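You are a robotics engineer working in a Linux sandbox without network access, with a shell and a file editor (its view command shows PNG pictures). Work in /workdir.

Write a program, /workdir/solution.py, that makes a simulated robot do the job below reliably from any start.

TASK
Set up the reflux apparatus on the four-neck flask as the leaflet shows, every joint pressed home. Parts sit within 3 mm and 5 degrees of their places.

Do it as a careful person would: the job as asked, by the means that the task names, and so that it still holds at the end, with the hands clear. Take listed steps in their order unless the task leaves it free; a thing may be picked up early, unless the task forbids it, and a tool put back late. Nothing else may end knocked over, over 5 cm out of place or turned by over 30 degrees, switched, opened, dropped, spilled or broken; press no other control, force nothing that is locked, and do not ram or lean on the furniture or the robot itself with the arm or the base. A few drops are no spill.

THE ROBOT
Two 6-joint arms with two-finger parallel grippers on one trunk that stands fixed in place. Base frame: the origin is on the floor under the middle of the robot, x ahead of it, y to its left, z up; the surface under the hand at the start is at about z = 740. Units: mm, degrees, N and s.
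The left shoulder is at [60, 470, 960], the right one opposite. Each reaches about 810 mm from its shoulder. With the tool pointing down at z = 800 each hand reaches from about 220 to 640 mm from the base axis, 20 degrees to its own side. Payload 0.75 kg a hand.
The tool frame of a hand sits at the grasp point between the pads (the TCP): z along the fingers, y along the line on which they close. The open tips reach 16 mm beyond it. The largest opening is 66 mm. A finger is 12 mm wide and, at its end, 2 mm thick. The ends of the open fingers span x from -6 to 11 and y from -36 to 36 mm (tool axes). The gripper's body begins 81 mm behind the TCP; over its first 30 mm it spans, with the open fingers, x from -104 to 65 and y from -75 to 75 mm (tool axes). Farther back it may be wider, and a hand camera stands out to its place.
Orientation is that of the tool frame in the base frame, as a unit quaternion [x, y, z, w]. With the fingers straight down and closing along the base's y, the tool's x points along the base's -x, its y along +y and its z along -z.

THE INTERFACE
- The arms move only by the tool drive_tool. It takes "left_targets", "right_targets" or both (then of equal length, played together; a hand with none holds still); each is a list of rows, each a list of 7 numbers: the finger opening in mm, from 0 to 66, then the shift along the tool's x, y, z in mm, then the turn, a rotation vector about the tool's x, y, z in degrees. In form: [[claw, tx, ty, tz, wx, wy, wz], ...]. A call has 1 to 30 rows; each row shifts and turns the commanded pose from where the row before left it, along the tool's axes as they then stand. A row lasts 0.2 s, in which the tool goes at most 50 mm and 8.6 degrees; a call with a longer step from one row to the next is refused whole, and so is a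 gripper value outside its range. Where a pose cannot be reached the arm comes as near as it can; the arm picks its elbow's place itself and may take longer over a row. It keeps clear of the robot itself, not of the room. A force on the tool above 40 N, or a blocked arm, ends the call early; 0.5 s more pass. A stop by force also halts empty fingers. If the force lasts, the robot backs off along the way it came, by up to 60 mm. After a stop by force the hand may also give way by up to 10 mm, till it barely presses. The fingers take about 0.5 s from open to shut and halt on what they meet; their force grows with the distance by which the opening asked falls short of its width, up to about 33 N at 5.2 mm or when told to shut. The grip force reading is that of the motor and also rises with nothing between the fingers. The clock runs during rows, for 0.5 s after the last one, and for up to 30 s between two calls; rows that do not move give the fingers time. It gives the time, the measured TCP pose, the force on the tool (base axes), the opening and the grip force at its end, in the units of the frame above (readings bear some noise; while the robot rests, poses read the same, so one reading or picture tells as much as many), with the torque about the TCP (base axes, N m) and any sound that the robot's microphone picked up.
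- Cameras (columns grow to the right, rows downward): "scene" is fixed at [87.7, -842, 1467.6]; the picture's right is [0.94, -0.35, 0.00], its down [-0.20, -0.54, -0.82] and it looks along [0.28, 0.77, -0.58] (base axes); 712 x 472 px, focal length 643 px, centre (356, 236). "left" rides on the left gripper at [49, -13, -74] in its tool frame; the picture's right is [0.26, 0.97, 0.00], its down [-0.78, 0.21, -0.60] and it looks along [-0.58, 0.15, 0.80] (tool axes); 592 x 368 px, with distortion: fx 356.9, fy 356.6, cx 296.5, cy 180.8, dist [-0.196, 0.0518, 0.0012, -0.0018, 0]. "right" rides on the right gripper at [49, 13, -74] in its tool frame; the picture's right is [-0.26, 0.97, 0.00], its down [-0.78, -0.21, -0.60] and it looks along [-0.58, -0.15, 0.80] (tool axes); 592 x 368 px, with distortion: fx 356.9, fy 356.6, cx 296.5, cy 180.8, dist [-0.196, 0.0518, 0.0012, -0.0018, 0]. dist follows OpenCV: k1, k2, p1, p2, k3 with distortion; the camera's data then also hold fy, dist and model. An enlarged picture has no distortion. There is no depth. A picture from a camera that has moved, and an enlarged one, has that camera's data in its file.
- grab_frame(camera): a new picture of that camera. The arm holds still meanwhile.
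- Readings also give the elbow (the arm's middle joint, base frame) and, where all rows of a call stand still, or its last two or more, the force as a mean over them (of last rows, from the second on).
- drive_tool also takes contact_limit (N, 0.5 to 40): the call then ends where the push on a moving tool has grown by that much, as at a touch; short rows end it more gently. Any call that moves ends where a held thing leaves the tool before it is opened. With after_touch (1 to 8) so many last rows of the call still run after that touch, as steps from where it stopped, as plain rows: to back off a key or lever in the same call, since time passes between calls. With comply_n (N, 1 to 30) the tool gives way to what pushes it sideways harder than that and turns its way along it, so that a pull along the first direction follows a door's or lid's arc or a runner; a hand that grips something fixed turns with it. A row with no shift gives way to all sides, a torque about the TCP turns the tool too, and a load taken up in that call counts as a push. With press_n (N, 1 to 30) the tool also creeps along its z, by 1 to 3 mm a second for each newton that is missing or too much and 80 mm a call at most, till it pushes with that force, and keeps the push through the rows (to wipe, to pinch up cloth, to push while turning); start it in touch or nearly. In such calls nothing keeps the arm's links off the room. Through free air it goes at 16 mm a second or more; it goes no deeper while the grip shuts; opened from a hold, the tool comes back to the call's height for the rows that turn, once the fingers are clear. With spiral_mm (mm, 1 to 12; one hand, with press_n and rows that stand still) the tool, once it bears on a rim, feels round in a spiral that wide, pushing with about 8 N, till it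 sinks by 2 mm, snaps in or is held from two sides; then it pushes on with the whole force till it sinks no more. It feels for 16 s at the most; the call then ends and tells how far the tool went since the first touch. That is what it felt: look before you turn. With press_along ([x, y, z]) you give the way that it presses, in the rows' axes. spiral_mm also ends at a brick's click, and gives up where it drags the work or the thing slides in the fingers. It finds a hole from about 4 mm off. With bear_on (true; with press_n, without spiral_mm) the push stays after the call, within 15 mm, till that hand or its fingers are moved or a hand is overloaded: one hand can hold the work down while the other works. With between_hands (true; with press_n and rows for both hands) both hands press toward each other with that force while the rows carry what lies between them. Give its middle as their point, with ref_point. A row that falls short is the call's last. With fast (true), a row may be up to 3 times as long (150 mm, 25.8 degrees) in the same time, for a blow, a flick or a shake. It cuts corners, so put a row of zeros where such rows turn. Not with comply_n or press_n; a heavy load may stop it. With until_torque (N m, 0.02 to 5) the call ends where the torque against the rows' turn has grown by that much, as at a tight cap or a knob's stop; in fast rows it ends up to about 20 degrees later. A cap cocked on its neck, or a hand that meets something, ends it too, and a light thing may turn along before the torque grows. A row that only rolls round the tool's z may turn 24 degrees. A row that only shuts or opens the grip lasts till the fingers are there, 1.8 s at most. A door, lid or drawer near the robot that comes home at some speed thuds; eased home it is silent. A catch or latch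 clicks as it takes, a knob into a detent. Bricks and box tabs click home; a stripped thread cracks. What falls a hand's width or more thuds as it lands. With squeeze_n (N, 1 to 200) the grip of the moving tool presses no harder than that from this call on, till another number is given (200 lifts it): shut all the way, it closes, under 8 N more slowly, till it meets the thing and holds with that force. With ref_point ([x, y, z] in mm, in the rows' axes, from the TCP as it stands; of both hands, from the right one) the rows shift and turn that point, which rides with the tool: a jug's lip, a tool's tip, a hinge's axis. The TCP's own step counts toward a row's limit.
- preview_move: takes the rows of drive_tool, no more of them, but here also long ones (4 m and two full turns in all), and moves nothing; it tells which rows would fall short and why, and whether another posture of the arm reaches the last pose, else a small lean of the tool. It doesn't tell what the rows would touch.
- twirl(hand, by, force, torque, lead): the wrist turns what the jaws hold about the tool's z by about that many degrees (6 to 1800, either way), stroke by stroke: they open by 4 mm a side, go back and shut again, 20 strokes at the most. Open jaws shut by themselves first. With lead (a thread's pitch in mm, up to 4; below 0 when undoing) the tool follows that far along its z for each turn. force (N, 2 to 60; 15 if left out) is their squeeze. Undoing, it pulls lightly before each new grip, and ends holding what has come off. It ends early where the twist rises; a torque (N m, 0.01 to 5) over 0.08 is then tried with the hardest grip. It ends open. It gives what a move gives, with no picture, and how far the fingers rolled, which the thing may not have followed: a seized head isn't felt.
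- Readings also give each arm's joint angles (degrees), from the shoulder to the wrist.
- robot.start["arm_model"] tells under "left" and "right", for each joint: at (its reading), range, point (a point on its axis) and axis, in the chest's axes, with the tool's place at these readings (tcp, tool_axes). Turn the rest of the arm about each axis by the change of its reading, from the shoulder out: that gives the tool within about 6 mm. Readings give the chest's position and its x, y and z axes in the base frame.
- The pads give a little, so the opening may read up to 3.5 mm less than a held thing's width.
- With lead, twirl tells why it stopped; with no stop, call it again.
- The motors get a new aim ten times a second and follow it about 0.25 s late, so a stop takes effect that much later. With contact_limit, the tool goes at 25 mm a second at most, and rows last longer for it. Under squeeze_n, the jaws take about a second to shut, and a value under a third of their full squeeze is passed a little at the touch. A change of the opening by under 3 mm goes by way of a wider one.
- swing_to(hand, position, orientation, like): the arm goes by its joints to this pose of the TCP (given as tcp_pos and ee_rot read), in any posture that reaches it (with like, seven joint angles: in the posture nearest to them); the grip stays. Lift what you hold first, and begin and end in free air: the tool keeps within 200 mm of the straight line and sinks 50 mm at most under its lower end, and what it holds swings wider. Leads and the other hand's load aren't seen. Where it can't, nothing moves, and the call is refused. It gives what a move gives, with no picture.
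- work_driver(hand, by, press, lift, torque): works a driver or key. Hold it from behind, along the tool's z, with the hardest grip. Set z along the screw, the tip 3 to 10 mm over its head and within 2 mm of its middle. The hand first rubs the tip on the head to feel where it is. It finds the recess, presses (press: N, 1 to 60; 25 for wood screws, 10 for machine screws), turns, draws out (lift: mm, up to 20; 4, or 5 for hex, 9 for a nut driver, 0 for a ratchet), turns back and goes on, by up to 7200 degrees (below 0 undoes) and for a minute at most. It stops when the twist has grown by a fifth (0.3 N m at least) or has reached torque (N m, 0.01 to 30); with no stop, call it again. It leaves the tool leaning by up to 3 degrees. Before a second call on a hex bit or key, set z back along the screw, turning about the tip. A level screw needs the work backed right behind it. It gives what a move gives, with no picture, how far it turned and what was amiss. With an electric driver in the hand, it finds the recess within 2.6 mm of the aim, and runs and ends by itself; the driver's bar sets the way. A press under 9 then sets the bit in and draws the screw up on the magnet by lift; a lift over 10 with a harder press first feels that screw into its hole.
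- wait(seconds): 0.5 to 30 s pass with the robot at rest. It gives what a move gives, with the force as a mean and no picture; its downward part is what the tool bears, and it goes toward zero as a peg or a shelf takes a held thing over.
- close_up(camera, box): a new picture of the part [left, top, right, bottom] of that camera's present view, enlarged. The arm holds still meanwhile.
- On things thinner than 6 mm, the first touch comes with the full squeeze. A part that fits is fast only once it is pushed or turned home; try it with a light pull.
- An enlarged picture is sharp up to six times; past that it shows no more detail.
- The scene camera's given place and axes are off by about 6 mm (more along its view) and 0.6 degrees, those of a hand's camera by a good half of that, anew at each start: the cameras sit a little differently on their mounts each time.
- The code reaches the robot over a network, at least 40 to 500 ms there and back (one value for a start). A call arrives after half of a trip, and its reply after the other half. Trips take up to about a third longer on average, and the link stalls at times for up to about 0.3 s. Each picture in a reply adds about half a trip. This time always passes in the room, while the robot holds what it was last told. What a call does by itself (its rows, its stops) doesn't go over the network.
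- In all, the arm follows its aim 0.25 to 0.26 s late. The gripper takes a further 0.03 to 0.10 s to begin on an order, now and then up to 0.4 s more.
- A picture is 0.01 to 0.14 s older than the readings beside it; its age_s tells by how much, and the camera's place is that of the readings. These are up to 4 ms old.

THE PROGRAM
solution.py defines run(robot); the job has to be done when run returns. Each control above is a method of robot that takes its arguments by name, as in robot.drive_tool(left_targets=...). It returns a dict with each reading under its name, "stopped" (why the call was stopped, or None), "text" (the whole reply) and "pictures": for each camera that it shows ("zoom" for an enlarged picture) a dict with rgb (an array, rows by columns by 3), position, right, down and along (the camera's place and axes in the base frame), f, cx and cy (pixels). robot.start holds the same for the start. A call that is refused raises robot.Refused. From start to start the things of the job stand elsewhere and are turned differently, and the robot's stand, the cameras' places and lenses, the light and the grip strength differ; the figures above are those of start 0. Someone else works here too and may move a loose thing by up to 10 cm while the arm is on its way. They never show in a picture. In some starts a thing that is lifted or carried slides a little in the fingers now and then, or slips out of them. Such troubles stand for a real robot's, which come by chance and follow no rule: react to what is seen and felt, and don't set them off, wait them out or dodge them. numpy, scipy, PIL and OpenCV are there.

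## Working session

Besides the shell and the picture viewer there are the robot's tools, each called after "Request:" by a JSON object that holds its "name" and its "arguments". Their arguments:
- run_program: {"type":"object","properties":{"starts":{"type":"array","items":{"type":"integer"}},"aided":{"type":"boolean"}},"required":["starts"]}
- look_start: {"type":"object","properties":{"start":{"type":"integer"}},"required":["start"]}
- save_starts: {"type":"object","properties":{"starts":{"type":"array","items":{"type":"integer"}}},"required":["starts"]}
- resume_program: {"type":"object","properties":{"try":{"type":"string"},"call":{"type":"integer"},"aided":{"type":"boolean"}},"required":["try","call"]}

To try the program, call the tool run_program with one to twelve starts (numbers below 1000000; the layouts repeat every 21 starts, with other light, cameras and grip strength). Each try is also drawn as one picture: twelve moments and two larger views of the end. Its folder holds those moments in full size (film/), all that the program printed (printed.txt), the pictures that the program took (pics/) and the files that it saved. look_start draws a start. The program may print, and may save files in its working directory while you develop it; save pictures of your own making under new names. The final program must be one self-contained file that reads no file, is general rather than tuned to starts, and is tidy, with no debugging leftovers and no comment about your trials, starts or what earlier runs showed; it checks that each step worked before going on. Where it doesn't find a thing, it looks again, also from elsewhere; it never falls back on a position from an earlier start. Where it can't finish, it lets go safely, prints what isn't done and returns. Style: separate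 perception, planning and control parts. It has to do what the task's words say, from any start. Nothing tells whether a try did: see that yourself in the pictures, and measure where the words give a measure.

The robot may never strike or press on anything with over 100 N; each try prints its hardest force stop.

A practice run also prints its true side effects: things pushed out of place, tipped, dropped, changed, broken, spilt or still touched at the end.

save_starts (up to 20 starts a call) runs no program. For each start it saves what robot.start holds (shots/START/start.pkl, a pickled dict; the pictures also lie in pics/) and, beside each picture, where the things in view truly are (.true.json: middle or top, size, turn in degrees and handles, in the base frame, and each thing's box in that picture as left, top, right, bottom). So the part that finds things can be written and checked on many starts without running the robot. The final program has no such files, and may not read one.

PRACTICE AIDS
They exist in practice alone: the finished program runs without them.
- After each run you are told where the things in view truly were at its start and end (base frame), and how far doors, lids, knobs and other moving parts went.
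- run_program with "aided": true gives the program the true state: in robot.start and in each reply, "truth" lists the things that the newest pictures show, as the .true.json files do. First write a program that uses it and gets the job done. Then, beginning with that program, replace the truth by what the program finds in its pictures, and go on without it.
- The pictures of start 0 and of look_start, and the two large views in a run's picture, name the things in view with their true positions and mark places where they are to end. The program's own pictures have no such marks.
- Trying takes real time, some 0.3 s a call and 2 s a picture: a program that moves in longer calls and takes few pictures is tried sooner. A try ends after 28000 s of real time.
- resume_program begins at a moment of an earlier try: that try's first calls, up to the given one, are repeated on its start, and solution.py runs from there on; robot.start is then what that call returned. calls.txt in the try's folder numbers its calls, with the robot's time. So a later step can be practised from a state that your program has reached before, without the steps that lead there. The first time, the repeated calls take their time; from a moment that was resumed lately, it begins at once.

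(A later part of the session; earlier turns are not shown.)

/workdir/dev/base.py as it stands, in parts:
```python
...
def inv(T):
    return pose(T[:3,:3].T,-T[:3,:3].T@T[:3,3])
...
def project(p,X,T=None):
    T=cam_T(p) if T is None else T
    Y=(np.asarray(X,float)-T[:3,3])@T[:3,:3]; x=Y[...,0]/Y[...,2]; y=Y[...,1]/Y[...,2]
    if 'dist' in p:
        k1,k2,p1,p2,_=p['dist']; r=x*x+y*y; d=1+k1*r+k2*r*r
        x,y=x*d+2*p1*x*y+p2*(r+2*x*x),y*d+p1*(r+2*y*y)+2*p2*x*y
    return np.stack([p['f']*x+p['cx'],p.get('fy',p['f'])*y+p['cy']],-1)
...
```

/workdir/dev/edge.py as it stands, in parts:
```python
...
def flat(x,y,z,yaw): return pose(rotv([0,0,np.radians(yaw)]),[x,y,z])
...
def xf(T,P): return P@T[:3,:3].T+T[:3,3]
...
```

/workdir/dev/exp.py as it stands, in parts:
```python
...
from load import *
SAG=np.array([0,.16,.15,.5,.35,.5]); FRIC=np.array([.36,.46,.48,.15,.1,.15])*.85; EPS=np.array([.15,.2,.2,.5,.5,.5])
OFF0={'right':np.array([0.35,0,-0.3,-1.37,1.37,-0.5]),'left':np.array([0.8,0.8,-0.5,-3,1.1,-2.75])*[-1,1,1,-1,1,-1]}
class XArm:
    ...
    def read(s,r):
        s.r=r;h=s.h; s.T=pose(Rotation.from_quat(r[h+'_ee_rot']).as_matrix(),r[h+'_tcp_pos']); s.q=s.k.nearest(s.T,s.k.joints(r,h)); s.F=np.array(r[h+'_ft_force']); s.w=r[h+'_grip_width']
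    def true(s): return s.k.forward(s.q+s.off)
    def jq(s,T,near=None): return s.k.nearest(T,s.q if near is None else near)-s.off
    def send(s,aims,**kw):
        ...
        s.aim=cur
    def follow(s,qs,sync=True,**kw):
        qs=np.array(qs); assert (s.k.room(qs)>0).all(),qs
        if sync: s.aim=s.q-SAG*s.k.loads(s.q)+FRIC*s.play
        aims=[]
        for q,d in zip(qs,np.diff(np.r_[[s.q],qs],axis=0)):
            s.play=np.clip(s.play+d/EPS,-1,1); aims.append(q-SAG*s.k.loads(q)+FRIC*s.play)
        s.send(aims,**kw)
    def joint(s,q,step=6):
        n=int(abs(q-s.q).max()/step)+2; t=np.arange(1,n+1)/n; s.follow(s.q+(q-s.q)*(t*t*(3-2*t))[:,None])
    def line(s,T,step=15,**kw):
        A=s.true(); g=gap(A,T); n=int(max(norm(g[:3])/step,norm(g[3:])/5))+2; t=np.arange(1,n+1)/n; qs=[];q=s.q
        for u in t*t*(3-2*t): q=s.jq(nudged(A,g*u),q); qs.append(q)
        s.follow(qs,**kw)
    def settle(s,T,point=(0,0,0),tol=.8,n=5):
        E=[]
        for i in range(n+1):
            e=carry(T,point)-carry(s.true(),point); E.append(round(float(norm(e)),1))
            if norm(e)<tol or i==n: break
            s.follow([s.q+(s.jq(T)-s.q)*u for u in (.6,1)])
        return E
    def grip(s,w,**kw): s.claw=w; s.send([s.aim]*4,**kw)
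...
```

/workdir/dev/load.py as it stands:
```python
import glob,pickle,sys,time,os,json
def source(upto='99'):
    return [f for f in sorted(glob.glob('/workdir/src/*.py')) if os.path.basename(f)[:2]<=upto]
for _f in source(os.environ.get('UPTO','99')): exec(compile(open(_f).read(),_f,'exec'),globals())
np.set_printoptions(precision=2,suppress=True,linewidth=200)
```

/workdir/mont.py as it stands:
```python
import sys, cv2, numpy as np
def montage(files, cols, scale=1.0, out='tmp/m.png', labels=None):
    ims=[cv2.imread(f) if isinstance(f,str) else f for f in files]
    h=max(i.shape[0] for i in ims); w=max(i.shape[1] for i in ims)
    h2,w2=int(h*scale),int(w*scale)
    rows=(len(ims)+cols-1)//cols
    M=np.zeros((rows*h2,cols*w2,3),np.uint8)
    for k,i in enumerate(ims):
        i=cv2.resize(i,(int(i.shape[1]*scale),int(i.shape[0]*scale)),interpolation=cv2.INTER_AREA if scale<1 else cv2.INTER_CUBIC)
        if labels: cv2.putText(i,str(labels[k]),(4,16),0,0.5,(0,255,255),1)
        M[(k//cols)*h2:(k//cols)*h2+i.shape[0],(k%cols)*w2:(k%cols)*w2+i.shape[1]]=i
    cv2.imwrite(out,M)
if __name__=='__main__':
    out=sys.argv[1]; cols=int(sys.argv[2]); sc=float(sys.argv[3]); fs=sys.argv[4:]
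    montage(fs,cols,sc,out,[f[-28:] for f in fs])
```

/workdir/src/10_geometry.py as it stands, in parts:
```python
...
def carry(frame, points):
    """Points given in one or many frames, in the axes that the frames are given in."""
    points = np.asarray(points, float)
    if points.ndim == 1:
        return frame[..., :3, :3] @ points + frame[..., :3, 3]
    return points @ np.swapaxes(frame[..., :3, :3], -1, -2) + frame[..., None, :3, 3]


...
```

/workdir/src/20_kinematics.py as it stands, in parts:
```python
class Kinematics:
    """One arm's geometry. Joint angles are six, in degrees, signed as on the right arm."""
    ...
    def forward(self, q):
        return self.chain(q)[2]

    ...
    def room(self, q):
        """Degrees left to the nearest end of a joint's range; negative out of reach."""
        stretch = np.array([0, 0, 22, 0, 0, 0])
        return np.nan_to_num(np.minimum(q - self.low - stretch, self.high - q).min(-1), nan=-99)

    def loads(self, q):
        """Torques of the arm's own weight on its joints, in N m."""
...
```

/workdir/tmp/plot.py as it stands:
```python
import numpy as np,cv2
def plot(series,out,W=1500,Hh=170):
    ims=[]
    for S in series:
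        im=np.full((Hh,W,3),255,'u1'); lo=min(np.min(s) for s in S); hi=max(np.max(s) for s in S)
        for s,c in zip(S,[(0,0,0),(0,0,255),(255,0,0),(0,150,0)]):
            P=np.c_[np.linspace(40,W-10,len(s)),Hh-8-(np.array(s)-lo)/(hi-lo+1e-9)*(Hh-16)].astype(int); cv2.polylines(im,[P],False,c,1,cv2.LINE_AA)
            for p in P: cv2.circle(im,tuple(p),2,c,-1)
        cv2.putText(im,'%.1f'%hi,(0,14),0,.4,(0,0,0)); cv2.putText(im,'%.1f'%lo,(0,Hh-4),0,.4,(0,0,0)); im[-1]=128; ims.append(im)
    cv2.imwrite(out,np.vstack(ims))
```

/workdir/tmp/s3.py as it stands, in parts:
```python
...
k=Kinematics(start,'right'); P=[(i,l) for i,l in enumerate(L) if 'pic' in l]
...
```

View /workdir/tmp/m.png

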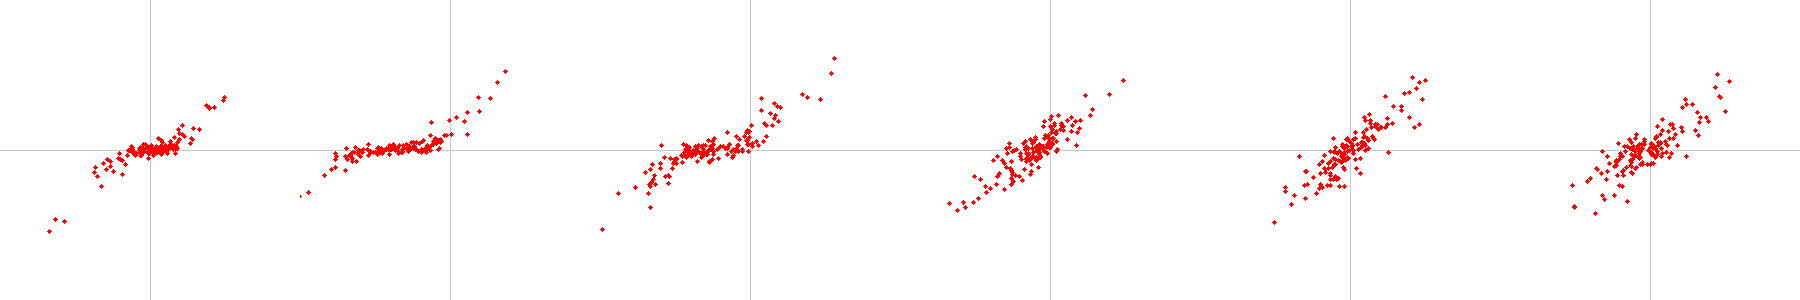

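```bash
cd /workdir; cat >> tmp/s3.py <<'E'
def jac(q):
    T=k.forward(q); return np.stack([gap(T,k.forward(q+.01*e))/.01 for e in np.eye(6)],1)
J=jac(m.mean(0)); J[:3]*=.0573
F=np.array([l['F'] for l in L]); tau=F@J
A=np.c_[c-m,np.ones(len(c))]; co=np.linalg.lstsq(A,tau,rcond=None)[0]; print(co.T,(A@co-tau).std(0),tau.std(0),k.loads(m[0]))
co=np.linalg.lstsq(A,F,rcond=None)[0]; print((A@co-F).std(0),F.std(0))
E
python3 tmp/s3.py | tail -8
```

```text
cmd [1.57 3.45] [1.89 5.49] [1.38 2.85]
[[-0.54 -0.33  0.48  0.18  0.58  0.09  0.04]
 [-0.24 -0.84 -0.88 -0.34 -0.24  0.03 -1.08]
 [-0.04  0.46 -2.07 -0.71 -1.35  0.16 -0.83]
 [-0.19  0.02 -0.44 -0.38 -0.17 -0.08 -0.28]
 [ 0.19  0.67 -0.85 -0.19 -0.79  0.1   0.02]
 [-0.03  0.01  0.   -0.18  0.02 -0.14 -0.03]] [0.22 0.21 0.36 0.1  0.17 0.03] [0.32 0.5  0.81 0.19 0.42 0.05] [0.   5.21 3.51 0.5  0.02 0.  ]
[0.63 0.96 0.54 0.05 0.04 0.05] [1.18 2.14 1.25 0.06 0.04 0.05]
```

```bash
cd /workdir; python3 - <<'E'
s=open('dev/exp.py').read()
a=s.index('    def follow(');b=s.index('    def joint(')
s=s[:a]+'''    def lead(s,q):
        ld=s.k.loads(q); return -SAG*ld+(FRIC+[0,.055,0,0,0,0]*abs(ld))*s.play
    def follow(s,qs,sync=True,extra=0,**kw):
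        qs=np.array(qs); assert (s.k.room(qs)>0).all(),qs
        aims=[]; q0=s.q
        for q,d in zip(qs,np.diff(np.r_[[s.q],qs],axis=0)):
            s.play=np.where(abs(d)>.01,np.sign(d),s.play); aims.append(q+s.lead(q)+extra)
        s.send(aims,**kw)
        if sync and not s.r['stopped']: s.aim=s.aim+(s.q-qs[-1])*min(1,.5+abs(qs[-1]-q0).max()/10)
    def delta(s,T,point):
        A=s.true(); J=np.stack([np.r_[carry(B,point)-carry(A,point),gap(A,B)[3:]]/.01 for B in s.k.forward(s.q+s.off+.01*np.eye(6))],1)
        e=np.r_[carry(T,point)-carry(A,point),gap(A,T)[3:]]; free=np.ones(6,bool)
        for _ in range(4):
            d=np.zeros(6); d[free]=np.linalg.lstsq(J[:,free],e,rcond=.003)[0]; free[:3]&=~((d*s.play<0)&(abs(d)<.35))[:3]
        return d
    def step(s,T,point,**kw):
        d=s.delta(T,point); s.follow([s.q+d*u for u in (.6,1)],**kw); return carry(s.true(),point)-carry(T,point)
'''+s[b:]
s=s.replace("            s.follow([s.q+(s.jq(T)-s.q)*u for u in (.6,1)])\n","            s.step(T,point)\n")
s=s.replace("FRIC=np.array([.36,.46,.48,.15,.1,.15])*.85;","FRIC=np.array([.33,.25,.47,.12,.04,.12]);")
open('dev/exp.py','w').write(s)
s=open('solution.py').read()
a=s.index("    a.line(at(4,0,3.5))")
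s=s[:a]+'''    P=H[:3,3]
    for z in (14,10,7,4,2,14,10,7,4,2,-2,-8,-16,-22):
        print(z,a.step(at(z),P)@N[:3,:3],end=' ')
    rep('in'); L=[]; base=a.aim.copy(); d=a.jq(at(-32))-a.jq(at(-22))
    for u in np.arange(1,8)*.25:
        a.send([base+d*u]); rep('push%.2f'%u); L.append((a.aim,a.q,np.r_[a.F,a.r['right_moment']]))
        if a.F@N[:3,2]>20: break
    base=base+d*.8
    for j in range(6):
        for u in (1,2,-1,-2,0):
            a.send([base+np.eye(6)[j]*u*[.8,.8,.8,1.5,1.5,1.5][j]]); L.append((a.aim,a.q,np.r_[a.F,a.r['right_moment']]))
            if a.r['stopped']: break
    rep('after')
    base=base-d*.8
    for u in np.arange(0,8)*.3:
        a.send([base-d*u]); rep('pull%.2f'%u)
    pickle.dump((L,robot.start),open('data.pkl','wb'))
'''
open('solution.py','w').write(s)
E
```

```text
Traceback (most recent call last):
  File "<stdin>", line 25, in <module>
ValueError: substring not found
```

Request:
{"name": "run_program", "arguments": {"starts": [0], "aided": true}}

```text
start 0: the program ran to its end; ended at 181 s after 224 calls; force stops 0; side effects: none; picture: runs/016_start0/film.png
truly, at the start (base frame, mm): red septum middle [283.0, -95.0, 761.0], turned -60.0 degrees; thermometer adapter middle [430.0, -278.0, 769.0], turned -40.0 degrees; dropping funnel middle [452.0, 132.0, 830.0], turned -7.0 degrees; bulb condenser middle [316.0, 131.0, 834.0], turned 168.0 degrees; yellow thermometer middle [359.0, 70.0, 861.0], turned -89.0 degrees; green stopper middle [324.0, -160.0, 762.0], turned -53.0 degrees; drying tube middle [501.0, -217.0, 795.0], turned -82.0 degrees; glassware holder middle [359.0, 70.0, 782.0], turned -89.0 degrees; glassware holder middle [380.0, -350.0, 759.0], turned -90.0 degrees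; scrap tray middle [315.0, 295.0, 754.0], turned -90.0 degrees; leaflet middle [637.0, -281.0, 873.0], turned -91.0 degrees; clogged cartridge middle [470.0, 280.0, 770.0], turned -90.0 degrees
truly, at the end (base frame, mm): red septum middle [283.0, -95.0, 761.0], turned -60.0 degrees; thermometer adapter middle [430.0, -278.0, 769.0], turned -40.0 degrees; dropping funnel middle [452.0, 132.0, 830.0], turned -7.0 degrees; bulb condenser middle [316.0, 131.0, 834.0], turned 168.0 degrees; yellow thermometer middle [359.0, 70.0, 861.0], turned -89.0 degrees; green stopper middle [324.0, -160.0, 762.0], turned -53.0 degrees; drying tube middle [501.0, -217.0, 795.0], turned -82.0 degrees; glassware holder middle [380.0, -350.0, 759.0], turned -90.0 degrees; glassware holder middle [359.0, 70.0, 782.0], turned -89.0 degrees; leaflet middle [637.0, -281.0, 873.0], turned -91.0 degrees; filter hood middle [450.0, 390.0, 784.0], turned -90.0 degrees; clamp knob middle [300.0, 430.0, 754.0], turned -90.0 degrees; filter base middle [410.0, 530.0, 817.0], turned -90.0 degrees; clogged cartridge middle [470.0, 280.0, 770.0], turned -90.0 degrees
```

```bash
cd /workdir; python3 - <<'E'
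s=open('runs/014_start0/solution.py').read()
a=s.index("    a.line(at(4,0,3.5))")
s=s[:a]+'''    P=H[:3,3]
    for z in (14,10,7,4,2,14,10,7,4,2,-2,-8,-16,-22):
        print(z,(a.step(at(z),P)@N[:3,:3]).round(1),end=' ')
    rep('in'); L=[]; base=a.aim.copy(); d=a.jq(at(-32))-a.jq(at(-22))
    for u in np.arange(1,8)*.25:
        a.send([base+d*u]); rep('push%.2f'%u); L.append((a.aim,a.q,np.r_[a.F,a.r['right_moment']]))
        if a.F@N[:3,2]>20: break
    base=base+d*.8
    for j in range(6):
        for u in (1,2,-1,-2,0):
            a.send([base+np.eye(6)[j]*u*[.8,.8,.8,1.5,1.5,1.5][j]]); L.append((a.aim,a.q,np.r_[a.F,a.r['right_moment']]))
            if a.r['stopped']: break
    rep('after')
    base=base-d*.8
    for u in np.arange(0,8)*.3:
        a.send([base-d*u]); rep('pull%.2f'%u)
    pickle.dump((L,robot.start),open('data.pkl','wb'))
'''
open('solution.py','w').write(s)
E
python3 -m py_compile solution.py && echo ok
```

```text
ok
```

Request:
{"name": "run_program", "arguments": {"starts": [0], "aided": true}}

```text
start 0: the program ran to its end; ended at 78 s after 96 calls; force stops 0; side effects: rf septum is still touched; picture: runs/017_start0/film.png
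truly, at the start (base frame, mm): red septum middle [283.0, -95.0, 761.0], turned -60.0 degrees; thermometer adapter middle [430.0, -278.0, 769.0], turned -40.0 degrees; dropping funnel middle [452.0, 132.0, 830.0], turned -7.0 degrees; bulb condenser middle [316.0, 131.0, 834.0], turned 168.0 degrees; yellow thermometer middle [359.0, 70.0, 861.0], turned -89.0 degrees; green stopper middle [324.0, -160.0, 762.0], turned -53.0 degrees; drying tube middle [501.0, -217.0, 795.0], turned -82.0 degrees; glassware holder middle [359.0, 70.0, 782.0], turned -89.0 degrees; glassware holder middle [380.0, -350.0, 759.0], turned -90.0 degrees; scrap tray middle [315.0, 295.0, 754.0], turned -90.0 degrees; leaflet middle [637.0, -281.0, 873.0], turned -91.0 degrees; clogged cartridge middle [470.0, 280.0, 770.0], turned -90.0 degrees
truly, at the end (base frame, mm): red septum middle [345.0, -151.0, 895.0], turned -63.0 degrees; thermometer adapter middle [430.0, -278.0, 769.0], turned -40.0 degrees; dropping funnel middle [452.0, 132.0, 830.0], turned -7.0 degrees; bulb condenser middle [316.0, 131.0, 834.0], turned 168.0 degrees; yellow thermometer middle [359.0, 70.0, 861.0], turned -89.0 degrees; green stopper middle [324.0, -160.0, 762.0], turned -53.0 degrees; drying tube middle [501.0, -217.0, 795.0], turned -82.0 degrees; glassware holder middle [380.0, -350.0, 759.0], turned -90.0 degrees; glassware holder middle [359.0, 70.0, 782.0], turned -89.0 degrees; leaflet middle [637.0, -281.0, 873.0], turned -91.0 degrees; filter hood middle [450.0, 390.0, 784.0], turned -90.0 degrees; clamp knob middle [300.0, 430.0, 754.0], turned -90.0 degrees; filter base middle [410.0, 530.0, 817.0], turned -90.0 degrees; clogged cartridge middle [470.0, 280.0, 770.0], turned -90.0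 degrees
(array([283., -95., 761.]), 0, -60.0, [26.0, 26.0, 42.0])
(array([283., -95., 761.]), 0, -60.0, [26.0, 26.0, 42.0])
[1.8, 1.8, 2.3, 1.5, 1.6, 1.7]
w 24.3 (array([283., -96., 761.]), 0, -60.0, [26.0, 26.0, 42.0]) [283.7  -95.12 786.15]
[0.9, 2.0, 2.0, 2.1, 3.2, 1.9]
corr [ 1.35 -0.1   3.62]
14 [0.7 2.4 0.8] 10 [ 0.1 -0.4  0.2] 7 [-1.  -1.8  0. ] 4 [ 0.2 -0.3  0.3] 2 [ 0.9 -0.6  0.6] 14 [ 0.4  1.  -0.1] 10 [1.7 0.7 1. ] 7 [-0.8 -0.6  0.1] 4 [-1.  -1.2 -0.7] 2 [-0.9 -0.4 -0.1] -2 [ 0.2 -0.1 -0. ] -8 [-0.8 -0.6 -0.1] -16 [-0.5  0.4  0.3] -22 [-0.1 -0.5 -1. ] in [ -0.85   0.   -22.81] 28 tool [  1.22  -0.56 -19.4 ] F [-0.59  0.1   1.45] 24.3 
push0.25 [ -0.91   0.   -25.05] 28 tool [  1.29  -0.32 -21.82] F [ 0.4 -0.1  1.6] 24.3 
push0.50 [ -0.49   0.   -26.4 ] 28 tool [  1.65  -0.11 -23.53] F [0.4 0.7 3.3] 24.3 heard: snap
push0.75 [ -0.49   0.   -26.4 ] 28 tool [  1.91  -0.01 -23.89] F [ 0.   -1.    8.95] 24.3 
push1.00 [ -0.49   0.   -26.4 ] 28 tool [  2.05   0.01 -24.02] F [-0.33 -4.   13.65] 24.3 
push1.25 [ -0.49   0.   -26.4 ] 28 tool [  2.19   0.11 -23.75] F [-1.79 -5.7  17.94] 24.3 
push1.50 [ -0.49   0.   -26.4 ] 28 tool [  2.33   0.3  -23.88] F [-3.59 -8.9  22.64] 24.3 
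after [ -0.49   0.   -26.4 ] 27 tool [  1.7    0.45 -24.94] F [-0.55 -1.4   8.56] 24.3 
pull0.00 [ -0.49   0.   -26.4 ] 27 tool [  1.53   0.34 -24.62] F [ 3.2  3.2 -2.5] 24.3 
pull0.30 [ -0.49   0.   -26.4 ] 27 tool [  1.45   0.25 -24.56] F [ 2.59  5.1  -7.49] 24.3 
pull0.60 [ -0.44  -1.   -24.17] 27 tool [  0.92  -0.45 -22.15] F [ 3.27  7.5  -6.84] 24.3 heard: pop
pull0.90 [ -0.79  -1.   -20.58] 27 tool [  0.99  -0.49 -19.23] F [ 2.55  7.4  -7.13] 24.3 
pull1.20 [ -0.74  -1.   -18.34] 27 tool [  0.75  -0.74 -16.04] F [ 2.5   7.6  -7.44] 24.3 
pull1.50 [ -1.1   -1.   -14.75] 27 tool [  0.82  -0.76 -12.9 ] F [ 2.7   6.1  -8.12] 24.3 
pull1.80 [ -0.57  -1.   -11.64] 27 tool [ 0.61 -1.21 -9.03] F [ 2.32  6.9  -7.35] 24.3 
pull2.10 [-0.51 -1.   -9.4 ] 27 tool [ 0.5  -1.21 -7.73] F [ 3.02  6.   -7.95] 24.3
```

```bash
cd /workdir; cat > tmp/s4.py <<'E'
import sys; sys.path.insert(0,'/workdir/dev')
from load import *
L,start=pickle.load(open('runs/015_start0/data.pkl','rb'))
a=np.array([l['q']-l['cmd'] for l in L if 'q2' in l]); b=np.array([l['q2']-l['cmd'] for l in L if 'q2' in l]); print('before',a.std(0),'after still',b.std(0))
c=np.array([l['cmd'] for l in L]); m=np.array([l['q'] for l in L]); e=(m-c); e-=e.mean(0); dc=np.diff(c,axis=0,prepend=c[:1])
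for j in (3,4,5):
    A=np.c_[dc,np.diff(m,axis=0,prepend=m[:1])[:,:3],e[:,:3]]; co=np.linalg.lstsq(A,e[:,j],rcond=None)[0]; print(j,co,(A@co-e[:,j]).std().round(2),e[:,j].std().round(2))
L,start=pickle.load(open('runs/017_start0/data.pkl','rb')); k=Kinematics(start,'right')
c,m,F=[np.array([l[i] for l in L]) for i in range(3)]
def jac(q):
    T=k.forward(q); return np.stack([gap(T,k.forward(q+.01*e))/.01 for e in np.eye(6)],1)
J=jac(m.mean(0)); J[:3]*=.0573; tau=F@J; print(m[0])
A=np.c_[c-m,np.ones(len(c))]; co=np.linalg.lstsq(A,tau,rcond=None)[0]; print(co.T,(A@co-tau).std(0),tau.std(0))
for j in range(6): print(j,np.polyfit((c-m)[:,j],tau[:,j],1),(c-m)[:,j].std().round(2))
E
python3 tmp/s4.py
```

```text
before [0.22 0.38 0.36 0.18 0.22 0.22] after still [0.22 0.37 0.33 0.15 0.19 0.22]
3 [-0.01 -0.01 -0.01 -0.3   0.03 -0.03 -0.15 -0.01 -0.15 -0.19  0.05 -0.2 ] 0.13 0.19
4 [ 0.02 -0.09  0.06 -0.02 -0.21 -0.03  0.04  0.13 -0.24  0.11  0.07 -0.13] 0.15 0.19
5 [-0.06 -0.02  0.12  0.06 -0.02 -0.36  0.36  0.13  0.05  0.22 -0.03  0.27] 0.16 0.24
[ 63.41  11.12 115.97 -48.48  45.08  97.49]
[[-1.11  0.15  0.42 -0.48  0.1   0.28  0.21]
 [ 0.14 -2.69 -1.17 -0.1   0.92  0.08 -2.85]
 [ 0.04 -0.65 -2.95 -0.39 -0.59 -0.14 -1.1 ]
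 [-0.16 -0.06 -0.5  -0.47 -0.04 -0.29 -0.3 ]
 [ 0.09  0.46 -1.01  0.08 -0.91 -0.12  0.4 ]
 [-0.02  0.01  0.15 -0.14  0.04 -0.33 -0.08]] [0.3  0.53 0.38 0.09 0.23 0.07] [0.68 1.67 1.39 0.44 0.85 0.23]
0 [-1.31  0.06] 0.43
1 [-3.11 -3.08] 0.46
2 [-3.32 -0.93] 0.37
3 [-0.7  -0.14] 0.52
4 [-1.05  0.43] 0.68
5 [-0.37 -0.07] 0.57
```

```bash
cd /workdir; python3 - <<'E'
import pickle,sys; sys.path.insert(0,'dev')
from edge import *
pics,wides,Ts,group,dim,poses,poses0,T0,psig=pickle.load(open('tmp/ef3.pkl','rb'))
print({k:round(float(v),1) for k,v in dim.items()})
print(poses['stand'].round(3))
names={}
for s in range(20):
    st=pickle.load(open(f'shots/{s}/start.pkl','rb'))
    import json,glob
    for f in glob.glob(f'shots/{s}/pics/*.true.json'):
        for t in json.load(open(f))['things']: names.setdefault(t['name'],{})[s]=t
for n,d in names.items():
    C=np.array([t['centre'] for t in d.values()]); print(n,len(d),list(d.values())[0]['size'],C.min(0),C.max(0))
E
python3 mont.py tmp/m.png 2 1 shots/3/pics/000_scene.png shots/10/pics/000_scene.png
```

```text
{'px0': -61.4, 'px1': 108.7, 'py': 69.6, 'mr': 53.0, 'mz': 55.5, 'rr': 5.9, 'rz': 235.4, 'rx': 85.1, 'bw': 12.2, 'bz0': 117.1, 'bz1': 140.5, 'ar': 4.5, 'cz0': 124.2, 'cz1': 133.5, 'cr': 19.4, 'Sz': 65.0, 'Sr': 41.6, 'Cz': 159.0, 'Cr0': 16.3, 'Cr1': 17.8, 'Crim': 18.2, 'rimh': 2.5, 'slen': 22.0, 'sr0': 10.9, 'sr1': 11.9, 'srim': 13.0, 'Lt': 27.9, 'Ft': 27.6, 'Rt': 27.2, 'Lr': 49.0, 'Fr': 49.2, 'Rr': 49.1, 'Lz': 145.0, 'Fz': 144.8, 'Rz': 145.2, 'kr0': 7.8, 'kr1': 9.6, 'klen': 26.5, 'Kr0': 12.5, 'Kr1': 14.7, 'Klen': 32.2, 'se_z': 28.1, 'se_r': 12.6, 'st_r': 11.1, 'st_z': 28.7, 'st_a': 0.8, 'st_R': 13.4, 'ad_r': 11.1, 'ad_z': 40.8, 'ad_R': 12.0, 'ad_h': 5.7, 'dr_z0': 44.4, 'dr_z1': 76.9, 'dr_r': 11.9, 'dr_R': 13.5, 'dr_t':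 9.9, 'fu_z0': 58.0, 'fu_z1': 82.0, 'fu_z2': 145.0, 'fu_r': 16.0, 'fb0': -13.9, 'fb1': 13.9, 'fbr': 6.3, 'fbz': 48.2, 'fhx': 11.5, 'fhy0': 17.0, 'fhy1': 22.5, 'fhz': 2.5, 'co_z0': 52.0, 'co_z1': 152.0, 'co_r': 16.9, 'cbr': 3.5, 'cbl': 36.8, 'cbz0': 66.8, 'cbz1': 142.6, 'th_r': 3.5, 'th_R': 6.3, 'th_z0': 138.1, 'th_z1': 152.0, 'th_z2': 206.4, 'ur': 11.2, 'uR': 13.1, 'ui': 9.3, 'uz': 39.1, 'Ur': 16.2, 'UR': 18.1, 'Ui': 14.7, 'Uz': 44.7, 'r4y': 0.0, 'r4p': 56.2, 'r3s': -75.0, 'r3b': 75.2, 'tr': 7.3}
[[ 1.00000e+00 -0.00000e+00  1.00000e-03  3.99988e+02]
 [ 0.00000e+00  1.00000e+00  0.00000e+00 -1.50139e+02]
 [-1.00000e-03 -0.00000e+00  1.00000e+00  7.39937e+02]
 [ 0.00000e+00  0.00000e+00  0.00000e+00  1.00000e+00]]
red septum 19 [26.0, 26.0, 42.0] [ 283. -368.  761.] [521.  41. 777.]
thermometer adapter 20 [24.0, 24.0, 58.0] [ 272. -390.  751.] [563.  55. 785.]
dropping funnel 20 [32.0, 39.0, 181.0] [ 282. -255.  757.] [613. 365. 846.]
bulb condenser 20 [34.0, 55.0, 189.0] [ 306. -230.  770.] [616. 310. 850.]
yellow thermometer 19 [14.0, 12.0, 210.0] [359.  15. 861.] [544. 313. 861.]
green stopper 20 [27.0, 27.0, 44.0] [ 277. -370.  751.] [549. 199. 778.]
drying tube 20 [27.0, 27.0, 86.0] [ 234. -335.  753.] [613. 219. 799.]
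glassware holder 20 [90.0, 230.0, 39.0] [ 362. -422.  759.] [544. 303. 782.]
scrap tray 11 [120.0, 120.0, 28.0] [315. 245. 754.] [365. 545. 754.]
leaflet 9 [420.0, 193.0, 265.0] [ 622. -294.  873.] [699. 580. 873.]
clogged cartridge 5 [42.0, 42.0, 60.0] [470. 230. 770.] [520. 480. 770.]
filter base 5 [90.0, 90.0, 155.0] [410. 480. 817.] [460. 680. 817.]
pressure plate 5 [43.0, 43.0, 22.0] [300. 590. 751.] [350. 790. 751.]
clamp knob 5 [33.0, 33.0, 28.0] [300. 380. 754.] [350. 580. 754.]
filter hood 7 [58.0, 58.0, 88.0] [450. 340. 784.] [500. 590. 784.]
```

View /workdir/tmp/m.png

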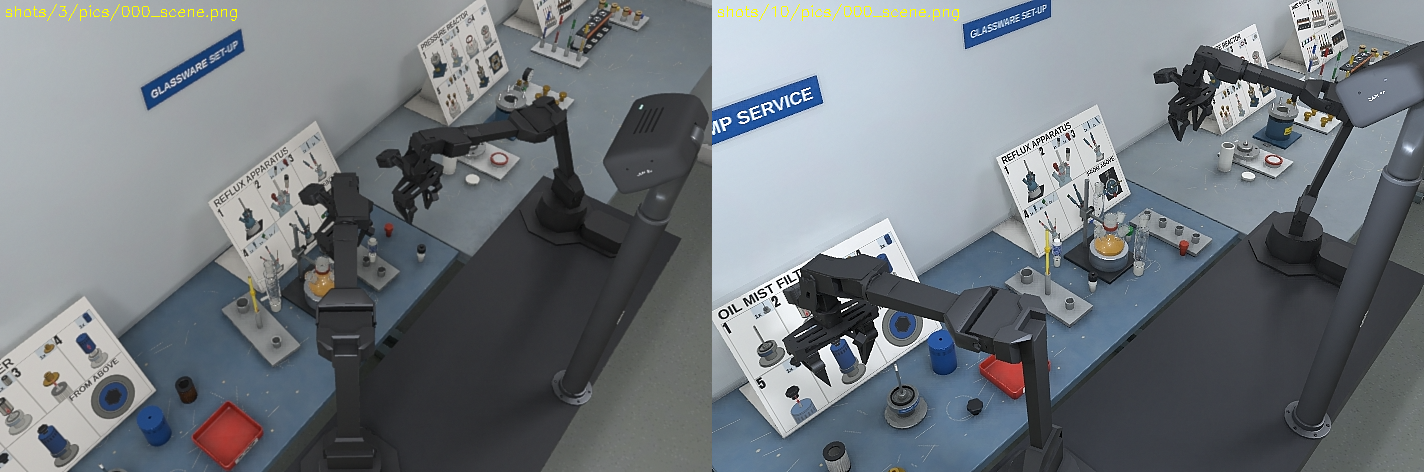

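```bash
cd /workdir; python3 - <<'E'
import pickle,sys; sys.path.insert(0,'dev')
from edge import *
pics,wides,Ts,group,dim,poses,poses0,T0,psig=pickle.load(open('tmp/ef3.pkl','rb'))
L=flat(637,-281,740,-1)
def board(x0,x1): return xf(L,np.array([[x0,-210,0],[x0,210,0],[x1,210,265],[x1,-210,265.]]))
ims=[]
idx=[i for i,p in enumerate(pics) if p['box'] is None]
sc=[]
for i in idx:
    p=pics[i];T=Ts[group[i]]; P=board(-96,42); Y=xf(inv(T),P); u=project(p,P,T); sc.append(((u>0)&(u<[592,368])).all(1).__and__((Y[:,2]>0)&(abs(Y[:,0])<Y[:,2])).sum())
for i in [idx[j] for j in np.argsort(sc)[::-1][:6]]:
    p=pics[i];T=Ts[group[i]]; im=p['rgb'][...,::-1].copy(); P=board(-96,42)
    for a,b in list(zip(P,np.roll(P,1,0)))+[(np.array([x,-500,740.]),np.array([x,300,740.])) for x in (200,)]:
        X=a+(b-a)*np.linspace(0,1,60)[:,None]; Y=xf(inv(T),X); X=X[(Y[:,2]>0)&(abs(Y[:,:2]).max(1)<Y[:,2])]
        for u in project(p,X,T): cv2.circle(im,tuple(u.astype(int)),1,(255,0,255),-1)
    ims.append(cv2.resize(im,(592,368)))
cv2.imwrite('tmp/m.png',np.vstack([np.hstack(ims[:3]),np.hstack(ims[3:])]))
# truth box check
d=pickle.load(open('runs/005_start0/data.pkl','rb')); import itertools
for i in idx[:40:8]:
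    p=pics[i];T=Ts[group[i]]
    for t in (p.get('truth') or [])[:3]:
        C=np.array(list(itertools.product((-.5,.5),repeat=3)))*t['size']; u=project(p,xf(flat(*t['centre'],t['yaw']),C),T); print(t['name'],t['box'],np.r_[u.min(0),u.max(0)].round(1))
E
```

```text
Traceback (most recent call last):
  File "<stdin>", line 23, in <module>
KeyError: 'box'
```

View /workdir/tmp/m.png

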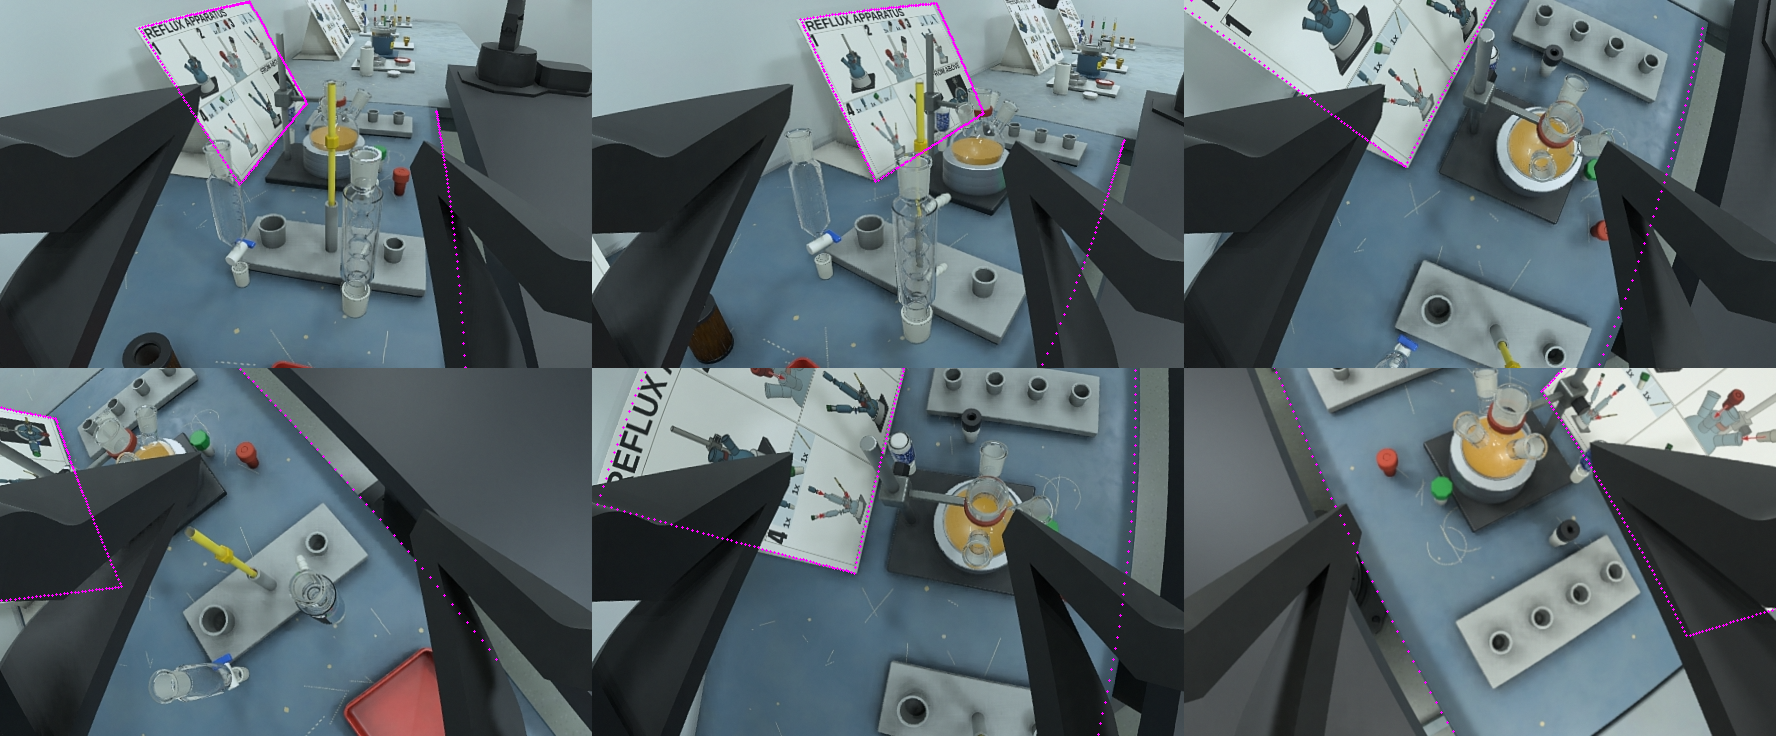

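```bash
cd /workdir; python3 - <<'E'
import pickle,sys,json,glob,itertools; sys.path.insert(0,'dev')
from edge import *
pics,wides,Ts,group,dim,poses,poses0,T0,psig=pickle.load(open('tmp/ef3.pkl','rb'))
print(pics[3]['truth'][:2]); print(glob.glob('runs/005_start0/pics/*true*')[:3])
for f in ['shots/7/pics/000_scene.true.json','shots/15/pics/000_scene.true.json']:
    for t in json.load(open(f))['things']:
        if t['tilt']>3: print(t)
E
```

```text
[{'name': 'red septum', 'centre': [283.0, -95.0, 761.0], 'size': [26.0, 26.0, 42.0], 'yaw': -60.0, 'tilt': 0, 'foot_top_z': [740.0, 782.0]}, {'name': 'thermometer adapter', 'centre': [430.0, -278.0, 769.0], 'size': [24.0, 24.0, 58.0], 'yaw': -40.0, 'tilt': 0, 'foot_top_z': [740.0, 798.0]}]
[]
{'name': 'dropping funnel', 'centre': [613.0, -163.0, 818.0], 'size': [32.0, 39.0, 181.0], 'yaw': 178.0, 'tilt': 36, 'foot_top_z': [734.0, 901.0], 'box': [425, 209, 494, 296]}
{'name': 'bulb condenser', 'centre': [545.0, -121.0, 770.0], 'size': [34.0, 55.0, 189.0], 'yaw': 140.0, 'tilt': 75, 'foot_top_z': [714.0, 825.0], 'box': [392, 231, 420, 303]}
{'name': 'red septum', 'centre': [298.0, -205.0, 761.0], 'size': [26.0, 26.0, 42.0], 'yaw': -34.0, 'tilt': 180, 'foot_top_z': [740.0, 782.0], 'box': [480, 296, 494, 308]}
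{'name': 'drying tube', 'centre': [459.0, 219.0, 754.0], 'size': [27.0, 27.0, 86.0], 'yaw': 2.0, 'tilt': 90, 'foot_top_z': [735.0, 772.0], 'box': [291, 192, 329, 206]}
```

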